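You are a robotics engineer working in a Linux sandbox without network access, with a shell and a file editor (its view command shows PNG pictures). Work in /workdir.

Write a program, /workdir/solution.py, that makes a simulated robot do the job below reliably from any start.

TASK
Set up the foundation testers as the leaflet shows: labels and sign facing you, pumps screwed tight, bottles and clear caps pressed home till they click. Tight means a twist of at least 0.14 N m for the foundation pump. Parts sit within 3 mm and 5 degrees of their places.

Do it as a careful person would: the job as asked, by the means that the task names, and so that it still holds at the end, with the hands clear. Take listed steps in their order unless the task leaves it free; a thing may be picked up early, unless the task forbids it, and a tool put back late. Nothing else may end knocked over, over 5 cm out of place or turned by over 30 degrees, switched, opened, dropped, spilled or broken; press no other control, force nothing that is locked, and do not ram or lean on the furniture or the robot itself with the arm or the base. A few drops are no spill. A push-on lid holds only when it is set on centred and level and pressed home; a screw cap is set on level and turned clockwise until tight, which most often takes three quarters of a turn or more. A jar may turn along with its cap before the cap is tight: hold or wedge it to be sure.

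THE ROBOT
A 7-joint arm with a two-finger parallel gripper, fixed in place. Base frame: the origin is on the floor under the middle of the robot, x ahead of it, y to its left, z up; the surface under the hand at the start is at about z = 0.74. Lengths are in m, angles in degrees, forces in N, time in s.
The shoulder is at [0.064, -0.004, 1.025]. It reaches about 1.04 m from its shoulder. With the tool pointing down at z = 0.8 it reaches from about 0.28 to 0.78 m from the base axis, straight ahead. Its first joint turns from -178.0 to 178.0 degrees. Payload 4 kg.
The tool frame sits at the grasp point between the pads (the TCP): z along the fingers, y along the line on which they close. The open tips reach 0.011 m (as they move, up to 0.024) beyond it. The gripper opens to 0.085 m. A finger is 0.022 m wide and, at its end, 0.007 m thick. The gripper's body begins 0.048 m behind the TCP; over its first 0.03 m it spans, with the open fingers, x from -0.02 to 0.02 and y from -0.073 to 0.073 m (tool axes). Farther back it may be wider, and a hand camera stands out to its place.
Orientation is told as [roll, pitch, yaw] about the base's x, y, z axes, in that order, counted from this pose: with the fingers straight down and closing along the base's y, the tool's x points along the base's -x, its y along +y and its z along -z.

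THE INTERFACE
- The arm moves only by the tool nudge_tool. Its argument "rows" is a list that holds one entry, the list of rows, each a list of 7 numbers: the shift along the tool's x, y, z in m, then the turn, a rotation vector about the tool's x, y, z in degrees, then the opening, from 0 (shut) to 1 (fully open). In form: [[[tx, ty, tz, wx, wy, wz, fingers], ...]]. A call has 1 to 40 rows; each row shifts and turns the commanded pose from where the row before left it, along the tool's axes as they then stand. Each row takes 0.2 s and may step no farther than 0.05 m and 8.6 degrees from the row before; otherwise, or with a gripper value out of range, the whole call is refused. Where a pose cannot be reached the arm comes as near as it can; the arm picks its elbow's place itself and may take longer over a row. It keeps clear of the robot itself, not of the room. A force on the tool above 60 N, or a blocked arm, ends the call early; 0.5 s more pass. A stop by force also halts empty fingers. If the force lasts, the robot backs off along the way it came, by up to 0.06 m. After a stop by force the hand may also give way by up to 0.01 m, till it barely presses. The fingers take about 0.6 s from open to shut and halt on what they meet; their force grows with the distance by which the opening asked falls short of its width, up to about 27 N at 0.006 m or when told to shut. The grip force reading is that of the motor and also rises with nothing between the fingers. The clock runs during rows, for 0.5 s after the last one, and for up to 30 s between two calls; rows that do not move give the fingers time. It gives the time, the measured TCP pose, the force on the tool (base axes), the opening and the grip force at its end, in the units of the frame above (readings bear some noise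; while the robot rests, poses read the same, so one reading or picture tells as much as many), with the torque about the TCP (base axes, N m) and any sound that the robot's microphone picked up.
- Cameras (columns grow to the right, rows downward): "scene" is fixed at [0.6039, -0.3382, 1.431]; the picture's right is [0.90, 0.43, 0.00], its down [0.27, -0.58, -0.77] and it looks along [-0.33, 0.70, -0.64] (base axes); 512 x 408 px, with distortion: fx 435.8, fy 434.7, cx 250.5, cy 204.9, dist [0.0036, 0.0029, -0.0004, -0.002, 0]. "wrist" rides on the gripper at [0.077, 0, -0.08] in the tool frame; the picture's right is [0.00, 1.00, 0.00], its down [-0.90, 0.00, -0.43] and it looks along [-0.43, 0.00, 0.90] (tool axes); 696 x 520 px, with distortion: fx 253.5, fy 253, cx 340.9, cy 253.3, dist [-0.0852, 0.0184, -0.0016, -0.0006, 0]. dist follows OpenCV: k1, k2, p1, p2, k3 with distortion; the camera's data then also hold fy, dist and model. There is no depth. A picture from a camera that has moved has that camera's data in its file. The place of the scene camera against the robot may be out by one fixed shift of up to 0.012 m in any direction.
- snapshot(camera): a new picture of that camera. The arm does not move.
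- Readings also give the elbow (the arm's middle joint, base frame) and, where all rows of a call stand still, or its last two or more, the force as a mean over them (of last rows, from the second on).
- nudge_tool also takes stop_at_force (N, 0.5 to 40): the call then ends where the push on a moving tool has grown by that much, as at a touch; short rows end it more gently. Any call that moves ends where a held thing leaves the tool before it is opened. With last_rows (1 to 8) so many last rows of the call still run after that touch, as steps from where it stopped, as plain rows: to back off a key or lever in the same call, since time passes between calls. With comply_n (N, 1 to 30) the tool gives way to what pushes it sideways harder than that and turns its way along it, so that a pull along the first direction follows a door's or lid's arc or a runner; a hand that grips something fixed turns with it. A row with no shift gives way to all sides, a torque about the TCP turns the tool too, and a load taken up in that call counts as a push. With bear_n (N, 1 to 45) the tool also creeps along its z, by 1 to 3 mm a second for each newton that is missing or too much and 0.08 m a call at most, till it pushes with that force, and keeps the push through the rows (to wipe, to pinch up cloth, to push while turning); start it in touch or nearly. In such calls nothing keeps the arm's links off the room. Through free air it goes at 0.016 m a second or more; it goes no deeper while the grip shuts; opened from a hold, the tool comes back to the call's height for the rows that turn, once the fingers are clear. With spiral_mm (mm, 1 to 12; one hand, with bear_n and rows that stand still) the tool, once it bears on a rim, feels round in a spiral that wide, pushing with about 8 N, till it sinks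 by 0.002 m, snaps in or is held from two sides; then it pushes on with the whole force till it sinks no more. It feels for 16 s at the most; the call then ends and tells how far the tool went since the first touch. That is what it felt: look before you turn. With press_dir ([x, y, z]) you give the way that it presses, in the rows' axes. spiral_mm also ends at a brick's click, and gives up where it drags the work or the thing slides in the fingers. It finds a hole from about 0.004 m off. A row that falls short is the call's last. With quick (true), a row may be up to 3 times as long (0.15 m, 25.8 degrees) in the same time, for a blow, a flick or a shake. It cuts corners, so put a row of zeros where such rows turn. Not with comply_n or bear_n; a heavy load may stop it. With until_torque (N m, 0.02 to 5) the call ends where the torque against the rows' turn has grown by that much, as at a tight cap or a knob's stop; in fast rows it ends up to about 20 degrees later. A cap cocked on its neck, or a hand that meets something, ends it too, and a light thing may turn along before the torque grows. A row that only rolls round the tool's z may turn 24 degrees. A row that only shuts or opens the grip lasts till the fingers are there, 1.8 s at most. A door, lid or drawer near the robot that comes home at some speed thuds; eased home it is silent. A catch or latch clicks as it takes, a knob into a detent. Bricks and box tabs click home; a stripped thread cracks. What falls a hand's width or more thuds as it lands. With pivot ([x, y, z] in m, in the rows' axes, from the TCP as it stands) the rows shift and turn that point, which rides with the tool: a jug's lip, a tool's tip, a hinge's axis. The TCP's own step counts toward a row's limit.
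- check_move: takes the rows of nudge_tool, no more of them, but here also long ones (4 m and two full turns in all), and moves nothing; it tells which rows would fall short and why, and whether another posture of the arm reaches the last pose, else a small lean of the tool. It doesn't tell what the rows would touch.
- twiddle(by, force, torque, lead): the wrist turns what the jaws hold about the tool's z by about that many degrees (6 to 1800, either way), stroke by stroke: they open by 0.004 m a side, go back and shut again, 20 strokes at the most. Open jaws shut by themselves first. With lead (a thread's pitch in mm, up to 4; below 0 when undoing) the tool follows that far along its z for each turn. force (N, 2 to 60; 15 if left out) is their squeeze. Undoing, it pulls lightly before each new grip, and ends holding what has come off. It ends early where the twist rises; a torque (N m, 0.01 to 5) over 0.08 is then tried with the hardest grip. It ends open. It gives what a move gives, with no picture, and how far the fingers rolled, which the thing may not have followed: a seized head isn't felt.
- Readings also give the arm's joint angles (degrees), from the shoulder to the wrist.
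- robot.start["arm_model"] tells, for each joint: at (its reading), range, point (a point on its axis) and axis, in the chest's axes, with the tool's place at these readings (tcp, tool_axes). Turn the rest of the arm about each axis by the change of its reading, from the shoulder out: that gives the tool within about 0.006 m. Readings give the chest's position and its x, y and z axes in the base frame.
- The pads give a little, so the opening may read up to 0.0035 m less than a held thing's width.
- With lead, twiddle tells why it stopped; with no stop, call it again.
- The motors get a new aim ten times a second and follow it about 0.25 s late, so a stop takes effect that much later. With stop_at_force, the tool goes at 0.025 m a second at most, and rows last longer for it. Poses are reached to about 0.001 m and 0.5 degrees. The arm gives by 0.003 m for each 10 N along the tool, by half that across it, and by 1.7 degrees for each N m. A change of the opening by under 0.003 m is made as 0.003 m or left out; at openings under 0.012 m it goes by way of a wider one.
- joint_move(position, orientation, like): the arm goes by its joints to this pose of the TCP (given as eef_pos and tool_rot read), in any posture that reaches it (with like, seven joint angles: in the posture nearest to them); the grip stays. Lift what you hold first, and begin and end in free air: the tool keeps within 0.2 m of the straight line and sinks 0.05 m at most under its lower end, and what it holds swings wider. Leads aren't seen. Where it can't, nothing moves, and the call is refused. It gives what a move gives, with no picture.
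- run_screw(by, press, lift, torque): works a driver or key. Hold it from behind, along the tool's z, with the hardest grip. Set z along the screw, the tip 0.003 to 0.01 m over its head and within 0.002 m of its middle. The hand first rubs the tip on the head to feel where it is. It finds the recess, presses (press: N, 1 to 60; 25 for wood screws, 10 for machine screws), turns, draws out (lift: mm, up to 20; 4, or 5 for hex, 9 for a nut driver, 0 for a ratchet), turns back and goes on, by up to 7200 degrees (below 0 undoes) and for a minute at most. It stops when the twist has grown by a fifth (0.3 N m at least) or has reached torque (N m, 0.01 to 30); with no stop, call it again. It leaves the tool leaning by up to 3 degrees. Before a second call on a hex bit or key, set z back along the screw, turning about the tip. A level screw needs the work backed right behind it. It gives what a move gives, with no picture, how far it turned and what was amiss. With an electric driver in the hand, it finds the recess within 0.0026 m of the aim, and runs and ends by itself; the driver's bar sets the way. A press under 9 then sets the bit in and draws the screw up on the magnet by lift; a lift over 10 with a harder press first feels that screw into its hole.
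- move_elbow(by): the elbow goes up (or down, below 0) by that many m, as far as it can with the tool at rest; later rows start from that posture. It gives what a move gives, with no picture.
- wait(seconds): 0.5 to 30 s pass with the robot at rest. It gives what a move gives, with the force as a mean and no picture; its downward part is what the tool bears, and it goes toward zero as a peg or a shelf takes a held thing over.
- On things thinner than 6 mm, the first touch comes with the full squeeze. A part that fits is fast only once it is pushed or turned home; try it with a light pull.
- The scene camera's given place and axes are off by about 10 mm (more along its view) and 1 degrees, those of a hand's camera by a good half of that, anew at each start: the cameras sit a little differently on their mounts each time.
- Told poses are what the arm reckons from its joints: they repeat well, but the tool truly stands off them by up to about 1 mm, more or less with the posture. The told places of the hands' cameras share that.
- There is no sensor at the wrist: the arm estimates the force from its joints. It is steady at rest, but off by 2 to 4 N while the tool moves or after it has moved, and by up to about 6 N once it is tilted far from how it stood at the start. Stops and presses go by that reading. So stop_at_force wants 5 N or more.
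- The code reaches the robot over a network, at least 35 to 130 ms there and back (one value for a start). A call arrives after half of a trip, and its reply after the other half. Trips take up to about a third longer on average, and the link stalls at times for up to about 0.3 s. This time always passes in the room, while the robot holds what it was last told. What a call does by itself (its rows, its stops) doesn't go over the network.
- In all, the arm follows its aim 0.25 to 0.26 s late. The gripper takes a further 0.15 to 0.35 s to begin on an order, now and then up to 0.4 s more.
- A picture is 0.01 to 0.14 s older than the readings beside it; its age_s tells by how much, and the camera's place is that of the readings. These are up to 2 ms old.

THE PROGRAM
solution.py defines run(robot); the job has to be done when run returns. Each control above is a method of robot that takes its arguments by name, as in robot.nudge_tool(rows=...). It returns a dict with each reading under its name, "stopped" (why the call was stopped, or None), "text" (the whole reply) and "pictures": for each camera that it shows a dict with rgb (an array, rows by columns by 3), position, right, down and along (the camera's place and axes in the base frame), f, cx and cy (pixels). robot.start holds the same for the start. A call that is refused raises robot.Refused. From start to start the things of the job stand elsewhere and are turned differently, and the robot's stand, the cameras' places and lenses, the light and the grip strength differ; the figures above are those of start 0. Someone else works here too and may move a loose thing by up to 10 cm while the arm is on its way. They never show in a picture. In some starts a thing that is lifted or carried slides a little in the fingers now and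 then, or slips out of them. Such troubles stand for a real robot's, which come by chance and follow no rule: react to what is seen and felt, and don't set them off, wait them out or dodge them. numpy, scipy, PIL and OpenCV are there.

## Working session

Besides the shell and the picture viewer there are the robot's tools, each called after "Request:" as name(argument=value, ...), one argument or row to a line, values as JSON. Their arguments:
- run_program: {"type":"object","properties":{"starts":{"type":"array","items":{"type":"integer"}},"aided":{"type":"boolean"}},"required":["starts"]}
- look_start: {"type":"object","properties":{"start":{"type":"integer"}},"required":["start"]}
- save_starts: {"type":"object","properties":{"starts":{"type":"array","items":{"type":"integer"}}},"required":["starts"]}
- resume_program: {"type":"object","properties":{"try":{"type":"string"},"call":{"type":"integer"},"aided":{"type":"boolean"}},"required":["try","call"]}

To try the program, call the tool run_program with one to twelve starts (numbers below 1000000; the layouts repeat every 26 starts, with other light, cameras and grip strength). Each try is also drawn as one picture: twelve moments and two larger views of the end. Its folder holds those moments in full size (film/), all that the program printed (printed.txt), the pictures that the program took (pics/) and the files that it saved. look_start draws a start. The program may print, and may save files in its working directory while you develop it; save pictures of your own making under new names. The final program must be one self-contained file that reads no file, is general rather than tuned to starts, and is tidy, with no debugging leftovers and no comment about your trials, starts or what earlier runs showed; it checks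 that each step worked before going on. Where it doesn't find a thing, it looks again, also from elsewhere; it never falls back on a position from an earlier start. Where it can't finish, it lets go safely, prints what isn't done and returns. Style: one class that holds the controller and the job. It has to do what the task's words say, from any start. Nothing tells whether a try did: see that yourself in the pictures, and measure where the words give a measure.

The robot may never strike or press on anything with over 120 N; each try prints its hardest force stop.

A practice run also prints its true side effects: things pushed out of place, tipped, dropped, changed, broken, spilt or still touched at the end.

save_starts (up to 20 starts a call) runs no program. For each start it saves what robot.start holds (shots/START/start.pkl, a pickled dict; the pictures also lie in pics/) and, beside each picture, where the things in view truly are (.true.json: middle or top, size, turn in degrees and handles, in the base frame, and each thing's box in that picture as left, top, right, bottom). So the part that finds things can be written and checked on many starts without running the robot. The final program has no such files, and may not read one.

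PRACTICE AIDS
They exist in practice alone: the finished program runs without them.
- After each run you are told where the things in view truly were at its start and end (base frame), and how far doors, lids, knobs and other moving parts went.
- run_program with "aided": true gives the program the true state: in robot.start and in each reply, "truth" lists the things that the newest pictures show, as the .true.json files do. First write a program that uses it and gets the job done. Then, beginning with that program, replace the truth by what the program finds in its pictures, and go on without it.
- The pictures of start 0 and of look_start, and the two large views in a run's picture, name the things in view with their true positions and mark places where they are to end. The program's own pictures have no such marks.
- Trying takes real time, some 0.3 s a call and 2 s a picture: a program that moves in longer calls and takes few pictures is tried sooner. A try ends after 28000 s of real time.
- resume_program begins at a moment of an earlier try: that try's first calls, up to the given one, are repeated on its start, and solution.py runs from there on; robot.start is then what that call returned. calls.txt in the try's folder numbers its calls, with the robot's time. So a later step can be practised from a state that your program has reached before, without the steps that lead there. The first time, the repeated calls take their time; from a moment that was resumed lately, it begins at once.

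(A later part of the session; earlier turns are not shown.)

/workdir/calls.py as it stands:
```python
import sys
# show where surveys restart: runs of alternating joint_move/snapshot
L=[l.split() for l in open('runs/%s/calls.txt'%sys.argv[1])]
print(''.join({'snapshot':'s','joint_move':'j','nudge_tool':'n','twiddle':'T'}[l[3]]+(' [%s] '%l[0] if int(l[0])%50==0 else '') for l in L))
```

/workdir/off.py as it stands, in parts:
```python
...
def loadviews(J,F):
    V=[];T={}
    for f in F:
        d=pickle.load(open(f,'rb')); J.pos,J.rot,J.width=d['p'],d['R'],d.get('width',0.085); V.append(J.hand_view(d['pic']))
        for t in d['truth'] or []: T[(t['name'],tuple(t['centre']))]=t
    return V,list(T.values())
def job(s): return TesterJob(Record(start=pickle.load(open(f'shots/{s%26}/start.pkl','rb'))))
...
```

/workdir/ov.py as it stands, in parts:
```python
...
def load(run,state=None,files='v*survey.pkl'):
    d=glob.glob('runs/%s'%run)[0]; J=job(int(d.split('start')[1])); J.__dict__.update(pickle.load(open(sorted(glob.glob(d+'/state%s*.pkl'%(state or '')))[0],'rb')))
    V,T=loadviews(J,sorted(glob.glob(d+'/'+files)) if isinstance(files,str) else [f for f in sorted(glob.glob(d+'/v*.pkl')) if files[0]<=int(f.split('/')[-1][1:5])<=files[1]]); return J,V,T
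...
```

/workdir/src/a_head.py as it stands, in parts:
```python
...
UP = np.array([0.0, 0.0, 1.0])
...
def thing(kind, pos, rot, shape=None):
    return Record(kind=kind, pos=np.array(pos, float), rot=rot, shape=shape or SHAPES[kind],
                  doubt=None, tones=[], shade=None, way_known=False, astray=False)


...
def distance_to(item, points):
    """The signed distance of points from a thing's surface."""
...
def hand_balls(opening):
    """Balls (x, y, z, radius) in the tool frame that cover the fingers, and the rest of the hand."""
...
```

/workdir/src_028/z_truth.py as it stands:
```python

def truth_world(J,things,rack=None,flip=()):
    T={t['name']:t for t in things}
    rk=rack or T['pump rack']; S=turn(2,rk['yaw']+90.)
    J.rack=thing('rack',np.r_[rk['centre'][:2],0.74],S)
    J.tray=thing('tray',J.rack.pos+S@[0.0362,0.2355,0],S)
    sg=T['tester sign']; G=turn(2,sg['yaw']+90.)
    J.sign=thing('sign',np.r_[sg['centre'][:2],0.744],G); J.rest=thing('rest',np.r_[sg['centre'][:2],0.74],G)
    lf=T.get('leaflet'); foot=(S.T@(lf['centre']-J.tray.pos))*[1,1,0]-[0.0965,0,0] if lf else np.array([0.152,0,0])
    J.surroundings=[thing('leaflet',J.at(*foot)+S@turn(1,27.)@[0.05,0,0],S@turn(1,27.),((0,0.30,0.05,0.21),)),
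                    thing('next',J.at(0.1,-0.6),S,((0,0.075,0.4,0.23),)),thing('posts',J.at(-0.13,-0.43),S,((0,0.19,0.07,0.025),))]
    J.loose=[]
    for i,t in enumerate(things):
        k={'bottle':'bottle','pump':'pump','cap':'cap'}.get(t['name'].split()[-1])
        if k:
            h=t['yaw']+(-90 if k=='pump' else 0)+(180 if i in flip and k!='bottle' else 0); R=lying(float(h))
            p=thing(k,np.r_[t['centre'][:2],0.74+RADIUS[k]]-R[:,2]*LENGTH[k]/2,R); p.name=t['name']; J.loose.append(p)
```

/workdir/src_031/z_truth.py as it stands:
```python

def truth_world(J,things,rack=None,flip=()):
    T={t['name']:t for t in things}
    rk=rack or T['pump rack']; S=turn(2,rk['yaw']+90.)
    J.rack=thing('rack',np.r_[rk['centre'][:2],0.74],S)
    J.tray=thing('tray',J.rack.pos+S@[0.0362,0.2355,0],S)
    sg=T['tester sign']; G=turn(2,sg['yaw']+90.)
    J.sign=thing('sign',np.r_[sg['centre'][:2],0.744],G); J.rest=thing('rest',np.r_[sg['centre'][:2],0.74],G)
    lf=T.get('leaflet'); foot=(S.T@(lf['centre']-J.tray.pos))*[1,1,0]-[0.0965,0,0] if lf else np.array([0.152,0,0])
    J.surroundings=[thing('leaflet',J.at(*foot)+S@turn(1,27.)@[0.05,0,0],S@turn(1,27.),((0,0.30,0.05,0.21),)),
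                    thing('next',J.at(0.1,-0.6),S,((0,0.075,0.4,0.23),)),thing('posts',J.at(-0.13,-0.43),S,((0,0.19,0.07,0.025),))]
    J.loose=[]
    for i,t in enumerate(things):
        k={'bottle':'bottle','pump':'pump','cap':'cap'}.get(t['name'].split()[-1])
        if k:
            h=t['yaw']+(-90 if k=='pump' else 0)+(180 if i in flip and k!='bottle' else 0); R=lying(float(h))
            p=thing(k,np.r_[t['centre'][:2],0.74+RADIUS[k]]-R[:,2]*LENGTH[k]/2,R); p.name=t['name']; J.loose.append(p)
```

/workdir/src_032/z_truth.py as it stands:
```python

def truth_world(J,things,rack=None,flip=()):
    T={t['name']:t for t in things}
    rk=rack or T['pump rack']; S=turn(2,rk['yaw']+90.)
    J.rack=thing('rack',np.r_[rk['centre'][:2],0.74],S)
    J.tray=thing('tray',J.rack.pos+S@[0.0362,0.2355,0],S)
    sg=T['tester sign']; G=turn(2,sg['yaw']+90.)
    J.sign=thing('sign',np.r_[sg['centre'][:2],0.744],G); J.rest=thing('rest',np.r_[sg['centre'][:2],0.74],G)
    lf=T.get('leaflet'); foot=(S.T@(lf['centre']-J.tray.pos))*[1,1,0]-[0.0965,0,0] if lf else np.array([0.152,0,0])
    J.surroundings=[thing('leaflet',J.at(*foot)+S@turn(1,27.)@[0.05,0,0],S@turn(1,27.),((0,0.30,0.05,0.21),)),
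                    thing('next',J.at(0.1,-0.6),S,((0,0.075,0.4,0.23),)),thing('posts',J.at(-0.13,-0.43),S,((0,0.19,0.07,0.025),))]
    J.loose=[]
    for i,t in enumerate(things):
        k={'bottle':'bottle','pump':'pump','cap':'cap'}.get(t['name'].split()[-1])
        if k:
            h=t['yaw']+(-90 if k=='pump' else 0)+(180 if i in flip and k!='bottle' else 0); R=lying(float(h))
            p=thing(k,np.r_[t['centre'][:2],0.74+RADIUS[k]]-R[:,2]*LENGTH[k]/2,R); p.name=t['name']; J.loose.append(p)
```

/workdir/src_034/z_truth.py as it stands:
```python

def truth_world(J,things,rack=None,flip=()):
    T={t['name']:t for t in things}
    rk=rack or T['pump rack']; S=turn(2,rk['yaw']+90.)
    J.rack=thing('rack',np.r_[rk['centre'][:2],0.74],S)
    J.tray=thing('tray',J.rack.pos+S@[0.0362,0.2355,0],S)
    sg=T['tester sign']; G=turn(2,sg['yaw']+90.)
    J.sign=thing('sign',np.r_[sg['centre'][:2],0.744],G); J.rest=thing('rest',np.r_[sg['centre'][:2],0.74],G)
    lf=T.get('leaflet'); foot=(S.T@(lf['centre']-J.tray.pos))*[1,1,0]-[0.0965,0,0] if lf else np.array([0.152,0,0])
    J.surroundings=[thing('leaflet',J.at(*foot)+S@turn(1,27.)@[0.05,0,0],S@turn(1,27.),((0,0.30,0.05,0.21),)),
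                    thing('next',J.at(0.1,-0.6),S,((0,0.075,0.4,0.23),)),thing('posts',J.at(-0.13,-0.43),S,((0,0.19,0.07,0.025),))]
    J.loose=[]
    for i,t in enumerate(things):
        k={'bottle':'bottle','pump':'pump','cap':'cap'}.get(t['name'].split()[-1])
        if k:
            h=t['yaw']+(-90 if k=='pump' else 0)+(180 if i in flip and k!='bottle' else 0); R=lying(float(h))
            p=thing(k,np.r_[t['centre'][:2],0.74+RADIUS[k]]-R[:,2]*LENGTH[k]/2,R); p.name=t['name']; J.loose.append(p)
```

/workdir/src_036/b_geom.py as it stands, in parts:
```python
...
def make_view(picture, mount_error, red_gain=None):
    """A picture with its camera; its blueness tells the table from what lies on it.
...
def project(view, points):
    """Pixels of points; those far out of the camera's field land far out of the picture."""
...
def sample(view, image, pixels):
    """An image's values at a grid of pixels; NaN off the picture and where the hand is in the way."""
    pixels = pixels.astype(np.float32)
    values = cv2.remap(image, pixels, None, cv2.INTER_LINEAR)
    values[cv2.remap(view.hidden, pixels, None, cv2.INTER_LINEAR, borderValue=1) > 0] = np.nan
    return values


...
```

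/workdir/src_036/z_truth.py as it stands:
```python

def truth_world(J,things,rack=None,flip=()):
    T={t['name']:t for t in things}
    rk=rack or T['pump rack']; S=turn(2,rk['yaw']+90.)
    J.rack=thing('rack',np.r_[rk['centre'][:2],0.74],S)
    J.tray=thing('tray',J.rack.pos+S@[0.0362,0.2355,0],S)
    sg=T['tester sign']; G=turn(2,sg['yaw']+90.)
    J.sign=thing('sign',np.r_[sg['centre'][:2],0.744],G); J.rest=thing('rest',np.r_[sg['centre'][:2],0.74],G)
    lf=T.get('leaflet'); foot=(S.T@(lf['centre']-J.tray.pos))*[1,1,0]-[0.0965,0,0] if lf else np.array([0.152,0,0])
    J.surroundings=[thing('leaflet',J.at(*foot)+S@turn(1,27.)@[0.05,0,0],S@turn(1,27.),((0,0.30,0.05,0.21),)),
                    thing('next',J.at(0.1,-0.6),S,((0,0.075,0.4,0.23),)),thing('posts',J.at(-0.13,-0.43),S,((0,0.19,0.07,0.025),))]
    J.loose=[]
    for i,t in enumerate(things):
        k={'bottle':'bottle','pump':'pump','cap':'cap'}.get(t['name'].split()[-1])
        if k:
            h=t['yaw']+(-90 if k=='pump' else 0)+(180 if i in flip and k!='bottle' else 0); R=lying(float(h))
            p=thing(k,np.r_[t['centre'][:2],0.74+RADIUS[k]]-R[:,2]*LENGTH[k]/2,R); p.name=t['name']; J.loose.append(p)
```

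```bash
cd /workdir && head -16 runs/039_start1015/log.txt | cut -c1-250; ls runs/039_start1015/pics; python3 -c "
import cv2,glob,numpy as np
P=sorted(glob.glob('runs/039_start1015/pics/*.png'))
print(P)
a=cv2.imread([p for p in P if 'scene' in p][-1]); b=cv2.imread([p for p in P if 'wrist' in p][-1])
a=cv2.resize(a[100:400,150:480],None,fx=2.2,fy=2.2,interpolation=cv2.INTER_CUBIC); b=cv2.resize(b,None,fx=660/520,fy=660/520)
cv2.imwrite('v/a.png',np.hstack([a[:660],b[:660]]))
"
```

```text
t: 1250.7
eef_pos: [0.4263, -0.3536, 0.7855]
tool_rot: [0.2, 29.8, -76.9]
contact_force: [0.8, -1.5, -1.3]
wrist_torque: [0.4, 0.21, 0.03]
width: 0.0384
gripper_force: 0.0
joint angles: [-60.1, 64.9, -21.0, 57.7, 4.1, 85.4, 148.1]
elbow: [0.244, -0.3319, 1.205]
joints allow a turn about the tool's z of: [360.0, -50.0]
chest position: [0.0, 0.0, 1.0248]
chest axes: [[1.0, 0.0, 0.0], [0.0, 1.0, 0.0], [0.0, 0.0, 1.0]]
stopped in row 4: the force on the tool changed by as much as was asked; the commanded pose now lies on the row's line, as far along as the tool got
[{'name': 'tester sign', 'centre': [0.544, 0.005, 0.824], 'size': [0.16, 0.003, 0.16], 'yaw': -89.0, 'tilt': 1, 'foot_top_z': [0.744, 0.904]}, {'name': 'square ivory bottle', 'centre': [0.485, -0.169, 0.789], 'size': [0.036, 0.036, 0.081], 'yaw': -90
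519_scene.json
519_scene.png
520_wrist.json
520_wrist.png
['runs/039_start1015/pics/519_scene.png', 'runs/039_start1015/pics/520_wrist.png']
```

View /workdir/v/a.png

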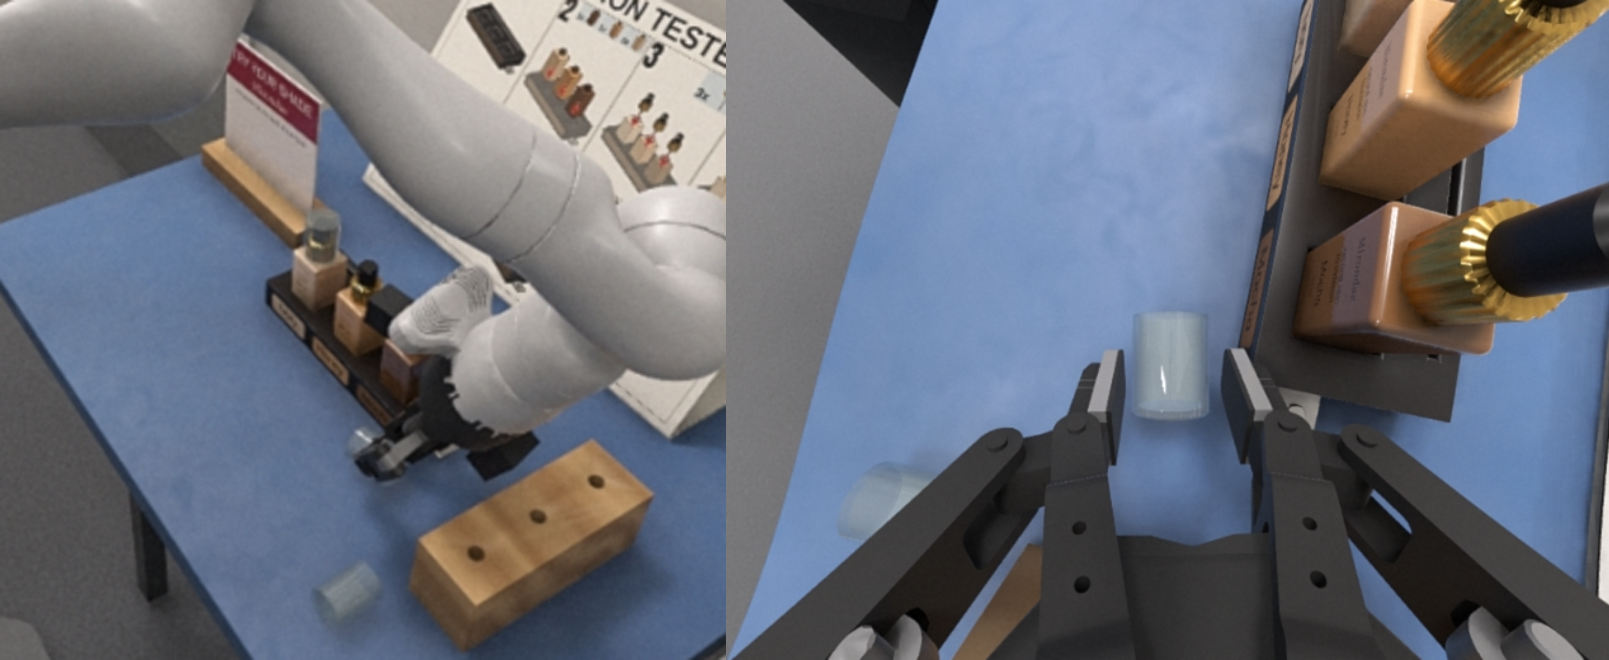

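```bash
cd /workdir && cat off.py; cat > t28.py <<'EOF'
import pickle,numpy as np
exec(''.join(open('src/%s.py'%n).read() for n in 'a_head b_geom c_motion d_plan e_see f_look g_job'.split()))
np.set_printoptions(precision=4,suppress=True)
d=pickle.load(open('runs/039_start1015/pose.pkl','rb'))
for t in d['truth']: print(t['name'],t['centre'],t['size'],t['yaw'])
tray=thing('tray',(0.4965,-0.235,.74),np.eye(3)); rack=thing('rack',(0.462,-0.47,.74),np.eye(3))
ts=[thing('tester',(0.4855,-0.235+y,.74),np.eye(3)) for y in (-.066,0,.066)]
f,b=hand_balls(d['width'])
for dz in (0,0.005,0.01,0.018):
  for nm,B in (('fing',f),('body',b)):
    c=B[:,:3]@d['rot'].T+d['pos']-dz*UP
    for it in [tray,rack,ts[0],ts[1]]:
        g=distance_to(it,c)-B[:,3]; i=g.argmin()
        if g[i]<0.02: print(dz,nm,it.kind,'%.4f'%g[i],B[i],c[i])
EOF
python3 t28.py
```

```text
import pickle,time,json,glob,sys
exec(compile(''.join(open(f).read() for f in sorted(glob.glob('src/[a-x]_*.py'))+['src/z_truth.py']),'all','exec'))
open('all','w').write(''.join(open(f).read() for f in sorted(glob.glob('src/[a-x]_*.py'))+['src/z_truth.py']))
np.set_printoptions(precision=4, suppress=True, linewidth=200)
def loadviews(J,F):
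    V=[];T={}
    for f in F:
        d=pickle.load(open(f,'rb')); J.pos,J.rot,J.width=d['p'],d['R'],d.get('width',0.085); V.append(J.hand_view(d['pic']))
        for t in d['truth'] or []: T[(t['name'],tuple(t['centre']))]=t
    return V,list(T.values())
def job(s): return TesterJob(Record(start=pickle.load(open(f'shots/{s%26}/start.pkl','rb'))))
def nearest(T,it,word):
    L=[t for t in T if t['name'].endswith(word)]; return min(L,key=lambda t:np.linalg.norm(middle(it)-t['centre'])) if L else None
def saved(s):
    J=job(s); d,V,T=pickle.load(open(f'v/s{s}.pkl','rb')); J.__dict__.update(d); return J,V,T
SS=(0,1,2,7,9,14,16,20,22,25)
tester sign [0.544, 0.005, 0.824] [0.16, 0.003, 0.16] -89.0
square ivory bottle [0.485, -0.169, 0.789] [0.036, 0.036, 0.081] -90.0
foundation pump [0.485, -0.235, 0.807] [0.026, 0.026, 0.09] -90.0
clear pump cap [0.423, -0.341, 0.756] [0.032, 0.032, 0.041] -168.0
square honey bottle [0.485, -0.235, 0.789] [0.036, 0.036, 0.081] -90.0
foundation pump [0.485, -0.169, 0.807] [0.026, 0.026, 0.09] 77.0
clear pump cap [0.485, -0.169, 0.837] [0.032, 0.032, 0.041] 92.0
square mocha bottle [0.485, -0.301, 0.789] [0.036, 0.036, 0.081] -90.0
foundation pump [0.485, -0.301, 0.807] [0.026, 0.026, 0.09] 45.0
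clear pump cap [0.328, -0.428, 0.756] [0.032, 0.032, 0.041] 4.0
pump rack [0.462, -0.47, 0.771] [0.06, 0.17, 0.062] -90.0
grooved post [0.406, -0.657, 0.834] [0.024, 0.018, 0.177] -90.0
leaflet [0.744, -0.235, 0.873] [0.42, 0.193, 0.265] -90.0
sign rest [0.543, 0.005, 0.753] [0.18, 0.052, 0.026] -89.0
0 fing tray 0.0029 [0.     0.0232 0.0193 0.004 ] [ 0.4468 -0.339   0.7688]
0.005 fing tray 0.0026 [0.     0.0232 0.0133 0.004 ] [ 0.4474 -0.3419  0.769 ]
0.01 fing tray 0.0026 [0.     0.0232 0.0133 0.004 ] [ 0.4474 -0.3419  0.764 ]
0.018 fing tray 0.0026 [0.     0.0232 0.0133 0.004 ] [ 0.4474 -0.3419  0.756 ]
```

```bash
cd /workdir && cat > t29.py <<'EOF'
exec(open('off.py').read())
run=sys.argv[1]; s=int(run.split('start')[1])
J=job(s); st=sorted(glob.glob(f'runs/{run}/state*.pkl'))[0]
d=pickle.load(open(st,'rb')); J.__dict__.update(d)
F=[f for f in sorted(glob.glob(f'runs/{run}/v*_survey.pkl')) if int(f.split('/v')[1][:4])<=int(st[-8:-4])]
V,T=loadviews(J,F); ims=[]
for v in V[1:13]:
    x,y=np.meshgrid(np.arange(0.08,-0.08,-0.0005),np.arange(0.15,-0.15,-0.0005),indexing='ij')
    P=np.stack([x,y,0*x+0.001],-1)@J.tray.rot.T+J.tray.pos
    im=np.nan_to_num(sample(v,v.rgb,project(v,P)))[...,::-1].clip(0,255).astype(np.uint8).copy()
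    cv2.rectangle(im,(int((0.15-0.1047)/0.0005),int((0.08-0.0428)/0.0005)),(int((0.15+0.1047)/0.0005),int((0.08+0.0428)/0.0005)),(0,255,0),1)
    ims.append(im)
while len(ims)%3: ims.append(ims[0]*0)
cv2.imwrite('v/a.png',np.vstack([np.hstack(ims[i:i+3]) for i in range(0,len(ims),3)]))
EOF
python3 t29.py 036_start131
```

```text
(no output)
```

View /workdir/v/a.png

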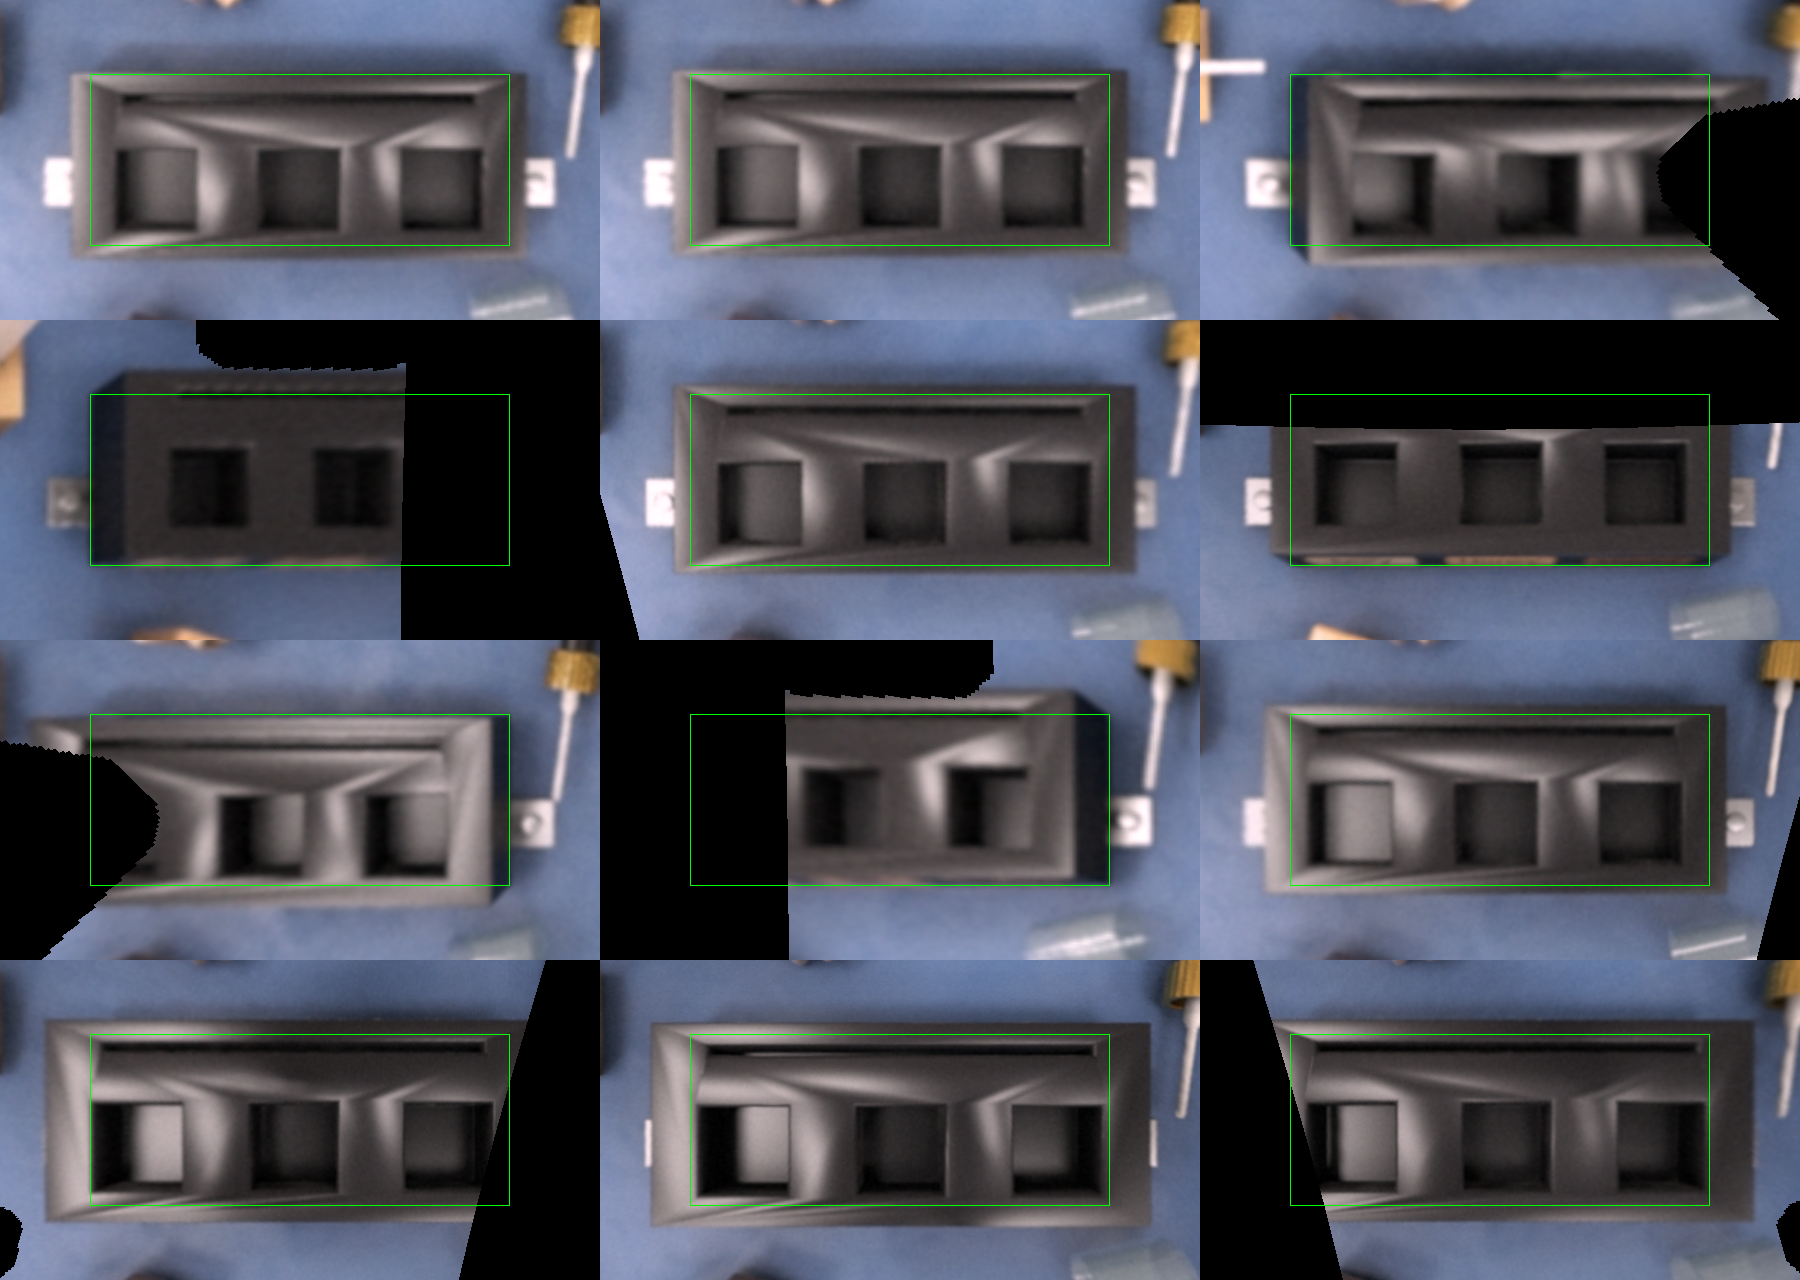

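```bash
cd /workdir && cat > t30.py <<'EOF'
exec(open('off.py').read())
d=pickle.load(open('runs/039_start1015/pose.pkl','rb'))
import json
from PIL import Image
meta=json.load(open('runs/039_start1015/pics/520_wrist.json')); print(meta)
pic=dict(meta); pic['rgb']=np.array(Image.open('runs/039_start1015/pics/520_wrist.png').convert('RGB'))
for k,a in (('f','fx'),): 
    if k not in pic: pic[k]=pic[a]
v=make_view(pic,np.zeros(6),1.0)
S=6; x0,x1,y0,y1=250,500,255,420
im=cv2.resize(pic['rgb'][y0:y1,x0:x1,::-1],None,fx=S,fy=S,interpolation=cv2.INTER_CUBIC)
im=np.uint8(255*(im/255.)**0.6)
half=d['width']/2; tip=np.sqrt(0.05715 ** 2 - (half - 0.0049) ** 2) - 0.032
def px(p): 
    q=project(v,np.array(p)@d['rot'].T+d['pos']); return tuple(np.int32(((q+0.5)-(x0,y0))*S))
for sg in (1,-1):
  for z in np.arange(0,0.051,0.01):
    for y in np.arange(0,0.026,0.005):
        cv2.circle(im,px((0.011,sg*(half+y),tip-z)),2,(0,0,255) if abs(y-0.01)<1e-6 else (0,255,0),-1)
cv2.imwrite('v/a.png',im)
EOF
python3 t30.py
```

```text
{'position': [0.4201, -0.3267, 0.8928], 'right': [0.9746, 0.224, 0.0036], 'down': [0.2237, -0.9718, -0.0753], 'along': [-0.0134, 0.0742, -0.9971], 'f': 253.5, 'cx': 340.9, 'cy': 253.3, 'fy': 253.0, 'dist': [-0.0852, 0.0184, -0.0016, -0.0006, 0], 'model': 'radial', 'age_s': 0.038}
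```

View /workdir/v/a.png

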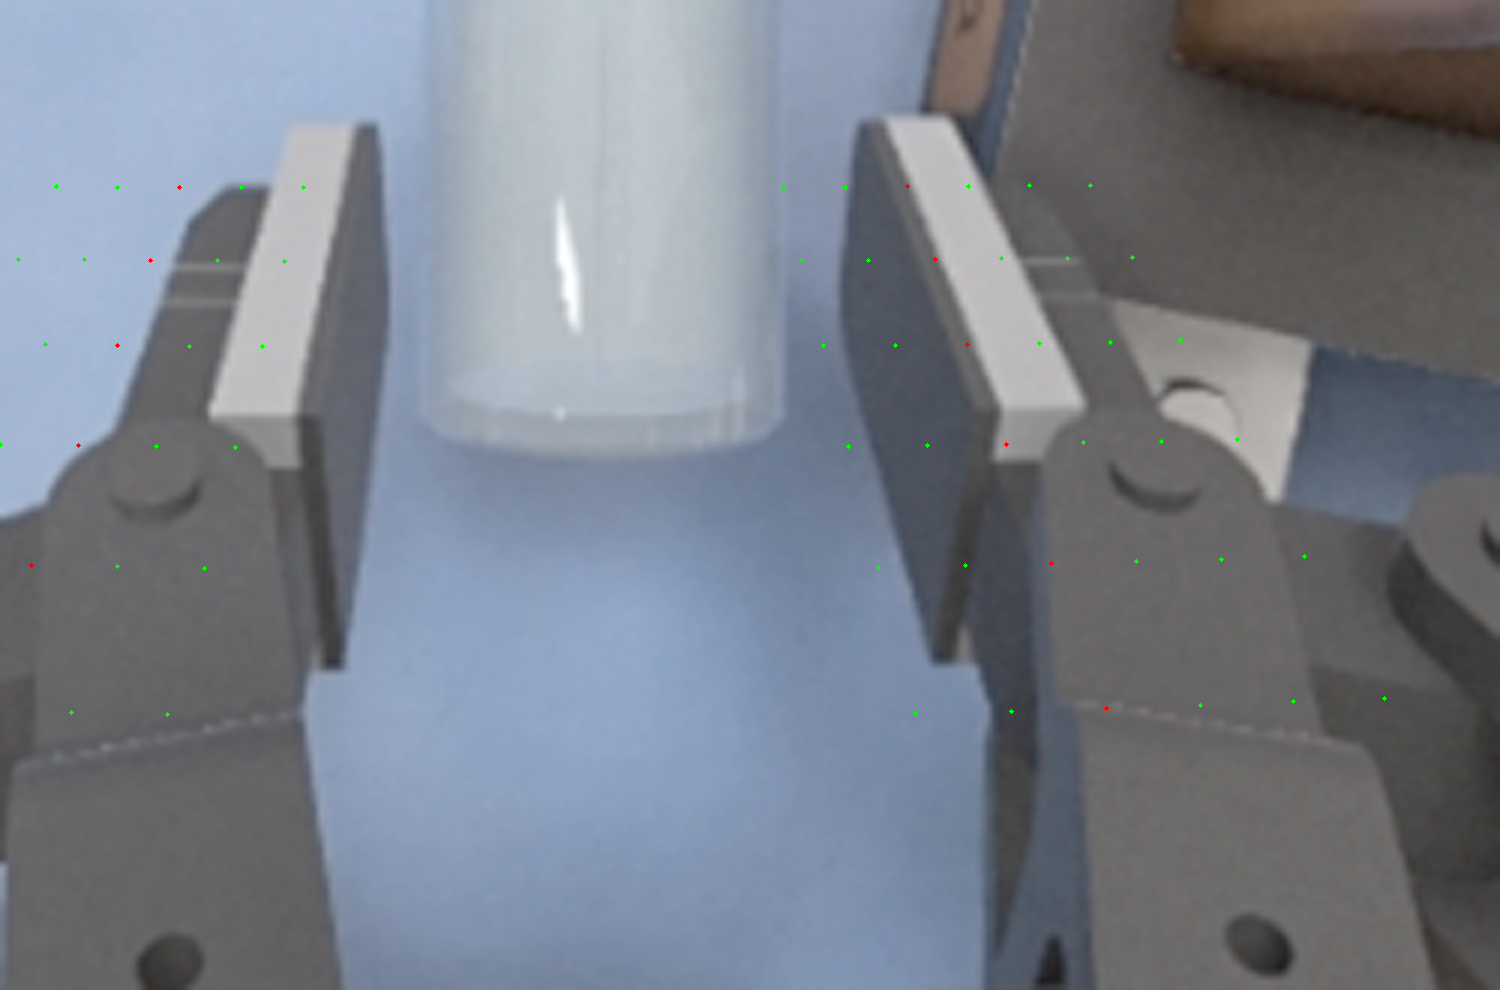

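```bash
cd /workdir && ls runs | tail -60 | tr '\n' ' '; python3 calls.py 038_start1012; grep -h "pump rack" shots/24/pics/*.true.json | head -3 | cut -c1-100; python3 - <<'EOF'
import json,glob
for f in glob.glob('/workdir/shots/24/pics/*.true.json'):
    d=json.load(open(f)); d=d if isinstance(d,list) else d.get('things',d)
    print([ (t['name'],t.get('centre') or t.get('middle'),t.get('yaw')) for t in d if 'rack' in t['name']])
EOF
```

```text
028_start66 028_start74 028_start77 029_start74 030_start61 031_start10 031_start11 031_start12 031_start21 031_start3 031_start4 031_start5 031_start8 032_start100 032_start102 032_start103 032_start78 032_start81 032_start87 032_start92 032_start99 033_start87 034_start105 034_start106 034_start108 034_start109 034_start110 034_start111 034_start112 034_start114 035_start1001 035_start1002 035_start1003 035_start1004 035_start1005 035_start1006 035_start1007 035_start1008 036_start130 036_start131 036_start132 036_start133 036_start134 036_start135 036_start136 036_start137 037_start133 038_start1009 038_start1010 038_start1011 038_start1012 038_start1013 038_start1014 038_start1015 038_start1016 038_start1017 038_start1018 038_start1019 038_start1020 039_start1015 ssjsjsjsjsjsjjsjjsjsjsjsjsjsjsjjsjsjsjjsjsjjsjjsjj [50] sjsjsjjsjjnsnnnjjjjnnnnnnnnnjjsjsjnsnnnjjnnnnnjjsj [100] jsjjsjjsjjnsnnnjjjnnnnnnnnnnnnnnnnnnnnnnnnnjjjsjsj [150] jnsnnnjjsnnnnnjjjsjjsjjsjjsjnnnnjnnjjsjsjsjsjjsjjs [200] jsjsjjsjjsjjsjsjjsjsjsjsjjjsjjsjjsjjsjjjnsnnnjjsnn [250] nnnnjjsjjjsjjjjjjjsjjsjjnnnnnnjsjsjsjsjjsjjsjsjsjj [300] sjjsjjsjsjjsjsjsjsjjjsjjsjjsjsjjjsjjsjjsjjsjjnnnnj [350] nnnnnnnjjsjsjjjjnsnnnjjjjjsnnnnnjjsjjsjjsjjsjjnnnn [400] jjnnnnnnnnnnjjsjjsjjjnsnnnjjnnnnnnjsjjsjjnsnnnjjjs [450] nnnnnnnjjjsjjsjjsjjsjnnnnjjnnnnnnnnnnjjsjjsjjjnsnn [500] njjsnnnnnnnjjnnnjjnnnnnnnnnnnnTTnnnjjsjjsjjnsnnnjj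 [550] jsnnnnnnnnjjnnnjjnnnnnnnnnTTnnnjjsjjsjnsnnnjnnnnnj [600] sjsnjnnnnnnjsjsjsjsjjsjjsjsjsjjsjjsjjnsnnnnnjsjsjs [650] jsjjsjjsjsjsjjsjjsjjnsnnnjnnnnnjsjjsjjnsnnnjjjsnnn [700] nnnnjjnnnjnnnnnnnnnTTnnnjjsjjsjjnsnnnjjsnnnnnnjnnn [750] jnnnnnnjjsjjsjjnsnnnjjjsnnnnnjjnnnjjnnnnnnjjsjjsjj [800] jjnsnnnjjjjsnnnnnjjnnnjnnnnnnnnnnjsjsjsjjsjjnsnnnj [850] nnnnnnnnjjs
[]
[]
```

View /workdir/runs/038_start1012/film.png

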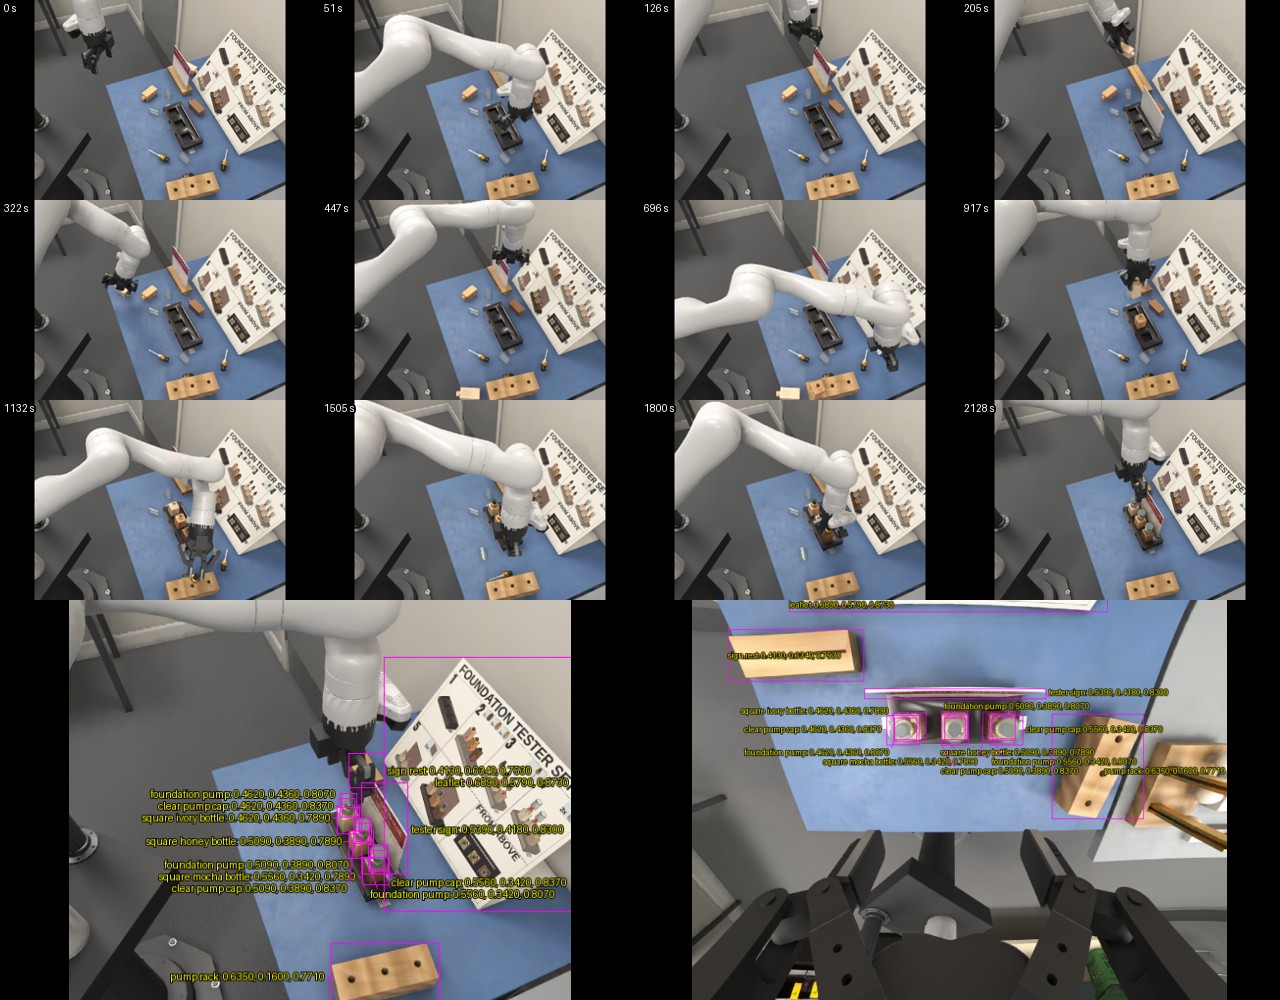

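```bash
cd /workdir && cat mk.sh mock.py | head -120
```

```text
#!/bin/bash
export OMP_NUM_THREADS=1 OPENBLAS_NUM_THREADS=1; timeout 570 python3 mock.py "$1" | sed 's/no grip was found on the/NG/g; s/the hand cannot bring the/CB/g; s/ to its place//g' > v/mock.txt; echo ok $(grep -c " ok " v/mock.txt) of $(wc -l < v/mock.txt); grep -E "${2:-FAIL|!!|NOROUTE|views|round}" v/mock.txt | cut -c1-260
from off import *
import collections
LAY=pickle.load(open('v/layouts.pkl','rb'))
class Fake:
    class Refused(Exception): pass
    def __init__(s,st): s.start=st
class Mock(TesterJob):
    def __init__(s,seed,T=None):
        TesterJob.__init__(s,Fake(pickle.load(open(f'shots/{seed%26}/start.pkl','rb')))); s.reply=dict(stopped=None); s.ev=[]; s.path=[]; s.legs=0; s.secs=0; s.rng=np.random.default_rng(seed); s.T=T; s.slow=collections.Counter(); s.world=None
    def note(s,x): s.ev.append(x)
    def send(s,rows,**o):
        opt=s.inverse(s.aim_pos,s.aim_rot); d=np.nan_to_num(np.abs(opt-s.angles).max(-1),nan=999)
        if d.min()>45: s.note('IKFAIL'); s.hold_here(); return s.reply
        s.angles=opt[d.argmin()]; s.pos,s.rot=s.aim_pos.copy(),s.aim_rot.copy(); s.clicked|='bear_n' in o; s.secs+=0.2*len(rows)+0.5; return s.reply
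    def set_opening(s,o): s.opening=o; s.width=o if o else s.nextw
    def swing(s,a,b,pose=None):
        if s.load:
            P=(s.forward(np.linspace(a,b,8))[0]-s.tray.pos)@s.tray.rot; w=effort(a,b)/8
            s.path+=[(z,max(-.24-x,abs(y)-.345),w) for x,y,z in P]
        s.secs+=1+effort(a,b)/20; s.angles=np.array(b); s.pos,s.rot=pose or s.forward(b)[:2]; s.hold_here(); s.legs+=1
    def route(s,g):
        t=time.time(); r=TesterJob.route(s,g); s.slow['route']+=time.time()-t
        if r is None: s.note('NOROUTE')
        elif len(r)>4: s.note('r%d'%len(r))
        return r
    def snapshot(s): return Record(pos=s.pos)
    def fit(s,item,views,*a,**k): item.support=1; item.weight=100; return item
    def note_tone(s,*a): pass
    def name_shades(s): pass
    def find_open_end(s,cap,v): 
        if s.rng.random()<.5: reverse(cap)
        cap.way_known=True
    def find_label(s,b):
        n=len(s.look_round(b))
        if n<3: s.note('round%d'%n)
        b.rot=b.rot@turn(2,90.*s.rng.integers(4)); return True
    def end_views(s,p,sense):
        v=TesterJob.end_views(s,p,sense)
        if not all(v): s.note('ends%d'%sum(map(bool,v)))
        return v
    def drag(s,p):
        pl=s.plan_drag(p); TesterJob.drag(s,p); p.pos=p.pos+0.01*pl.way; s.note('DRAG')
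    def feel_down(s,r,h): s.move(np.r_[s.aim_pos[:2],r.pos[2]+max(h,0)]); return max(h,0)
    def twist(s,d,**o): return 900 if d==1200 else 30
    def take(s,g):
        s.nextw=g.load.width; s.note('%s%.0f'%(g.load.item.kind[0].upper() if not stands(g.load.item) else g.load.item.kind[0],g.cost)); TesterJob.take(s,g)
    def forget(s,it): TesterJob.forget(s,it)
    def survey(s):
        if s.world: 
            s.note('|resurvey'); return
        s.world=True; build(s,s.T); s.table=thing('table',s.at(0.039,0),s.tray.rot,((-0.001,0,0.279,0.345),))
        keep=(s.surroundings,s.loose,s.rack,s.rest,s.sign); s.loose=[]; s.rack=s.rest=s.sign=None
        s.surroundings=[s.keep_out((-0.5, 1), (-0.6, 0.6), 0.18), *s.beyond_table(0.25, -0.3),s.keep_out((0.21, 1), (-0.5, 0.5), 0.3)]
        n=len(s.views_from(HIGH_VIEWS)); s.surroundings,s.loose,s.rack,s.rest,s.sign=keep; n+=len(s.views_from(LOW_VIEWS))
        if n<11: s.note('views%d'%n)
    def do_step(s,kind):
        s.setbacks=0
        while s.wanted(kind) and s.setbacks<4:
            try:
                if not s.world: s.survey()
                s.fit_next(kind); s.setbacks=0
            except RuntimeError as e:
                s.note('!!'+str(e)); s.setbacks+=1; s.recover()
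TRAYS=[(45,x,y) for x in (.51,.56,.61) for y in (-.27,-.32,-.37,-.42,-.47)]+[(0,.46,-.42),(0,.46,-.47)]
def build(J,T):
    if isinstance(T,list):
        truth_world(J,T)
        if T is LAY[24]:
            J.tray.pos=np.array([.5164,.3975,.74]); J.tray.rot=S=turn(2,45.); J.surroundings=[thing('leaflet',J.at(.152,0.008)+S@turn(1,27.)@[0.05,0,0],S@turn(1,27.))]
        J.surroundings=J.surroundings[:1]+J.beyond_table(0.318,-0.345)
        for p in J.loose:
            if p.kind=='bottle': p.shade=p.name.split()[1]
        return
    g=np.random.default_rng(T); yaw,x,y=TRAYS[g.integers(len(TRAYS))]; S=turn(2,float(yaw))
    J.rack=thing('rack',S@(x,y,.74),S); J.tray=thing('tray',J.rack.pos+S@[0.0362,0.2355,0],S)
    fx,fy=(0.152,0) if g.random()<.6 else (g.uniform(.085,.155),g.uniform(-.1,.04))
    J.surroundings=[thing('leaflet',J.at(fx,fy)+S@turn(1,27.)@[0.05,0,0],S@turn(1,27.))]+J.beyond_table(0.318,-0.345)
    def gap(p):
        ring=np.vstack([corners(pc,8) for pc in p.shape])@p.rot.T+p.pos
        k=g.integers(len(ring),size=(2,600)); u=g.random((600,1)); sp=np.vstack([ring,ring[k[0]]*u+ring[k[1]]*(1-u)])
        return min(distance_to(o,sp).min() for o in J.obstacles(p))
    while True:
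        G=S@turn(2,g.uniform(-30,30)*(g.random()<.6)); r=thing('rest',J.at(g.uniform(0,.13),g.uniform(.17,.28)),G)
        if gap(r)>0.008 and np.hypot(r.pos[0]-.06,r.pos[1])<.735: J.rest=r; J.place_sign_model(); break
    for kind,lo,hi in (('bottle',-.14,.31),('pump',-.32,.11),('cap',-.2,.28)):
        for shade in POCKETS:
            while True:
                R=lying(g.uniform(0,360)); c=J.at(g.uniform(-.21,.15),g.uniform(lo,hi),RADIUS[kind]); p=thing(kind,c-R[:,2]*LENGTH[kind]/2,R)
                if gap(p)>(0.005 if g.random()<.25 else 0.02) and np.hypot(c[0]-.06,c[1])<.8: p.shade=shade if kind=='bottle' else None; J.loose.append(p); break
def one(s):
    import io,contextlib
    J=Mock(s,LAY[s] if s<26 else s); t=time.time()
    with contextlib.redirect_stdout(io.StringIO()) as o: J.do_job()
    left=[(p.kind,np.round((middle(p)-J.tray.pos)@J.tray.rot,3)[:2].tolist(),round(float(np.hypot(middle(p)[0]-.06,middle(p)[1])),2)) for p in J.loose if p.kind=='bottle' or J.wanted(p.kind)]
    z,e,w=np.array(J.path).T; J.ev.insert(0,'len%.0f zmean%.3f hi%.2f zmax%.2f edge%.2f emax%.3f'%(w.sum(),z@w/w.sum(),(z>.2)@w/w.sum(),z.max(),(e>-.04)@w/w.sum(),e.max()))
    return '%d %s cpu%.0f(r%.0f) t%.0f %s %s'%(s,'ok' if 'set up' in o.getvalue() else 'FAIL',time.time()-t,J.slow['route'],J.secs,' '.join(J.ev),left or '')
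if __name__=='__main__':
    from multiprocessing import Pool
    with Pool(2) as P:
        for r in P.imap(one,eval(sys.argv[1])): print(r,flush=True)
```

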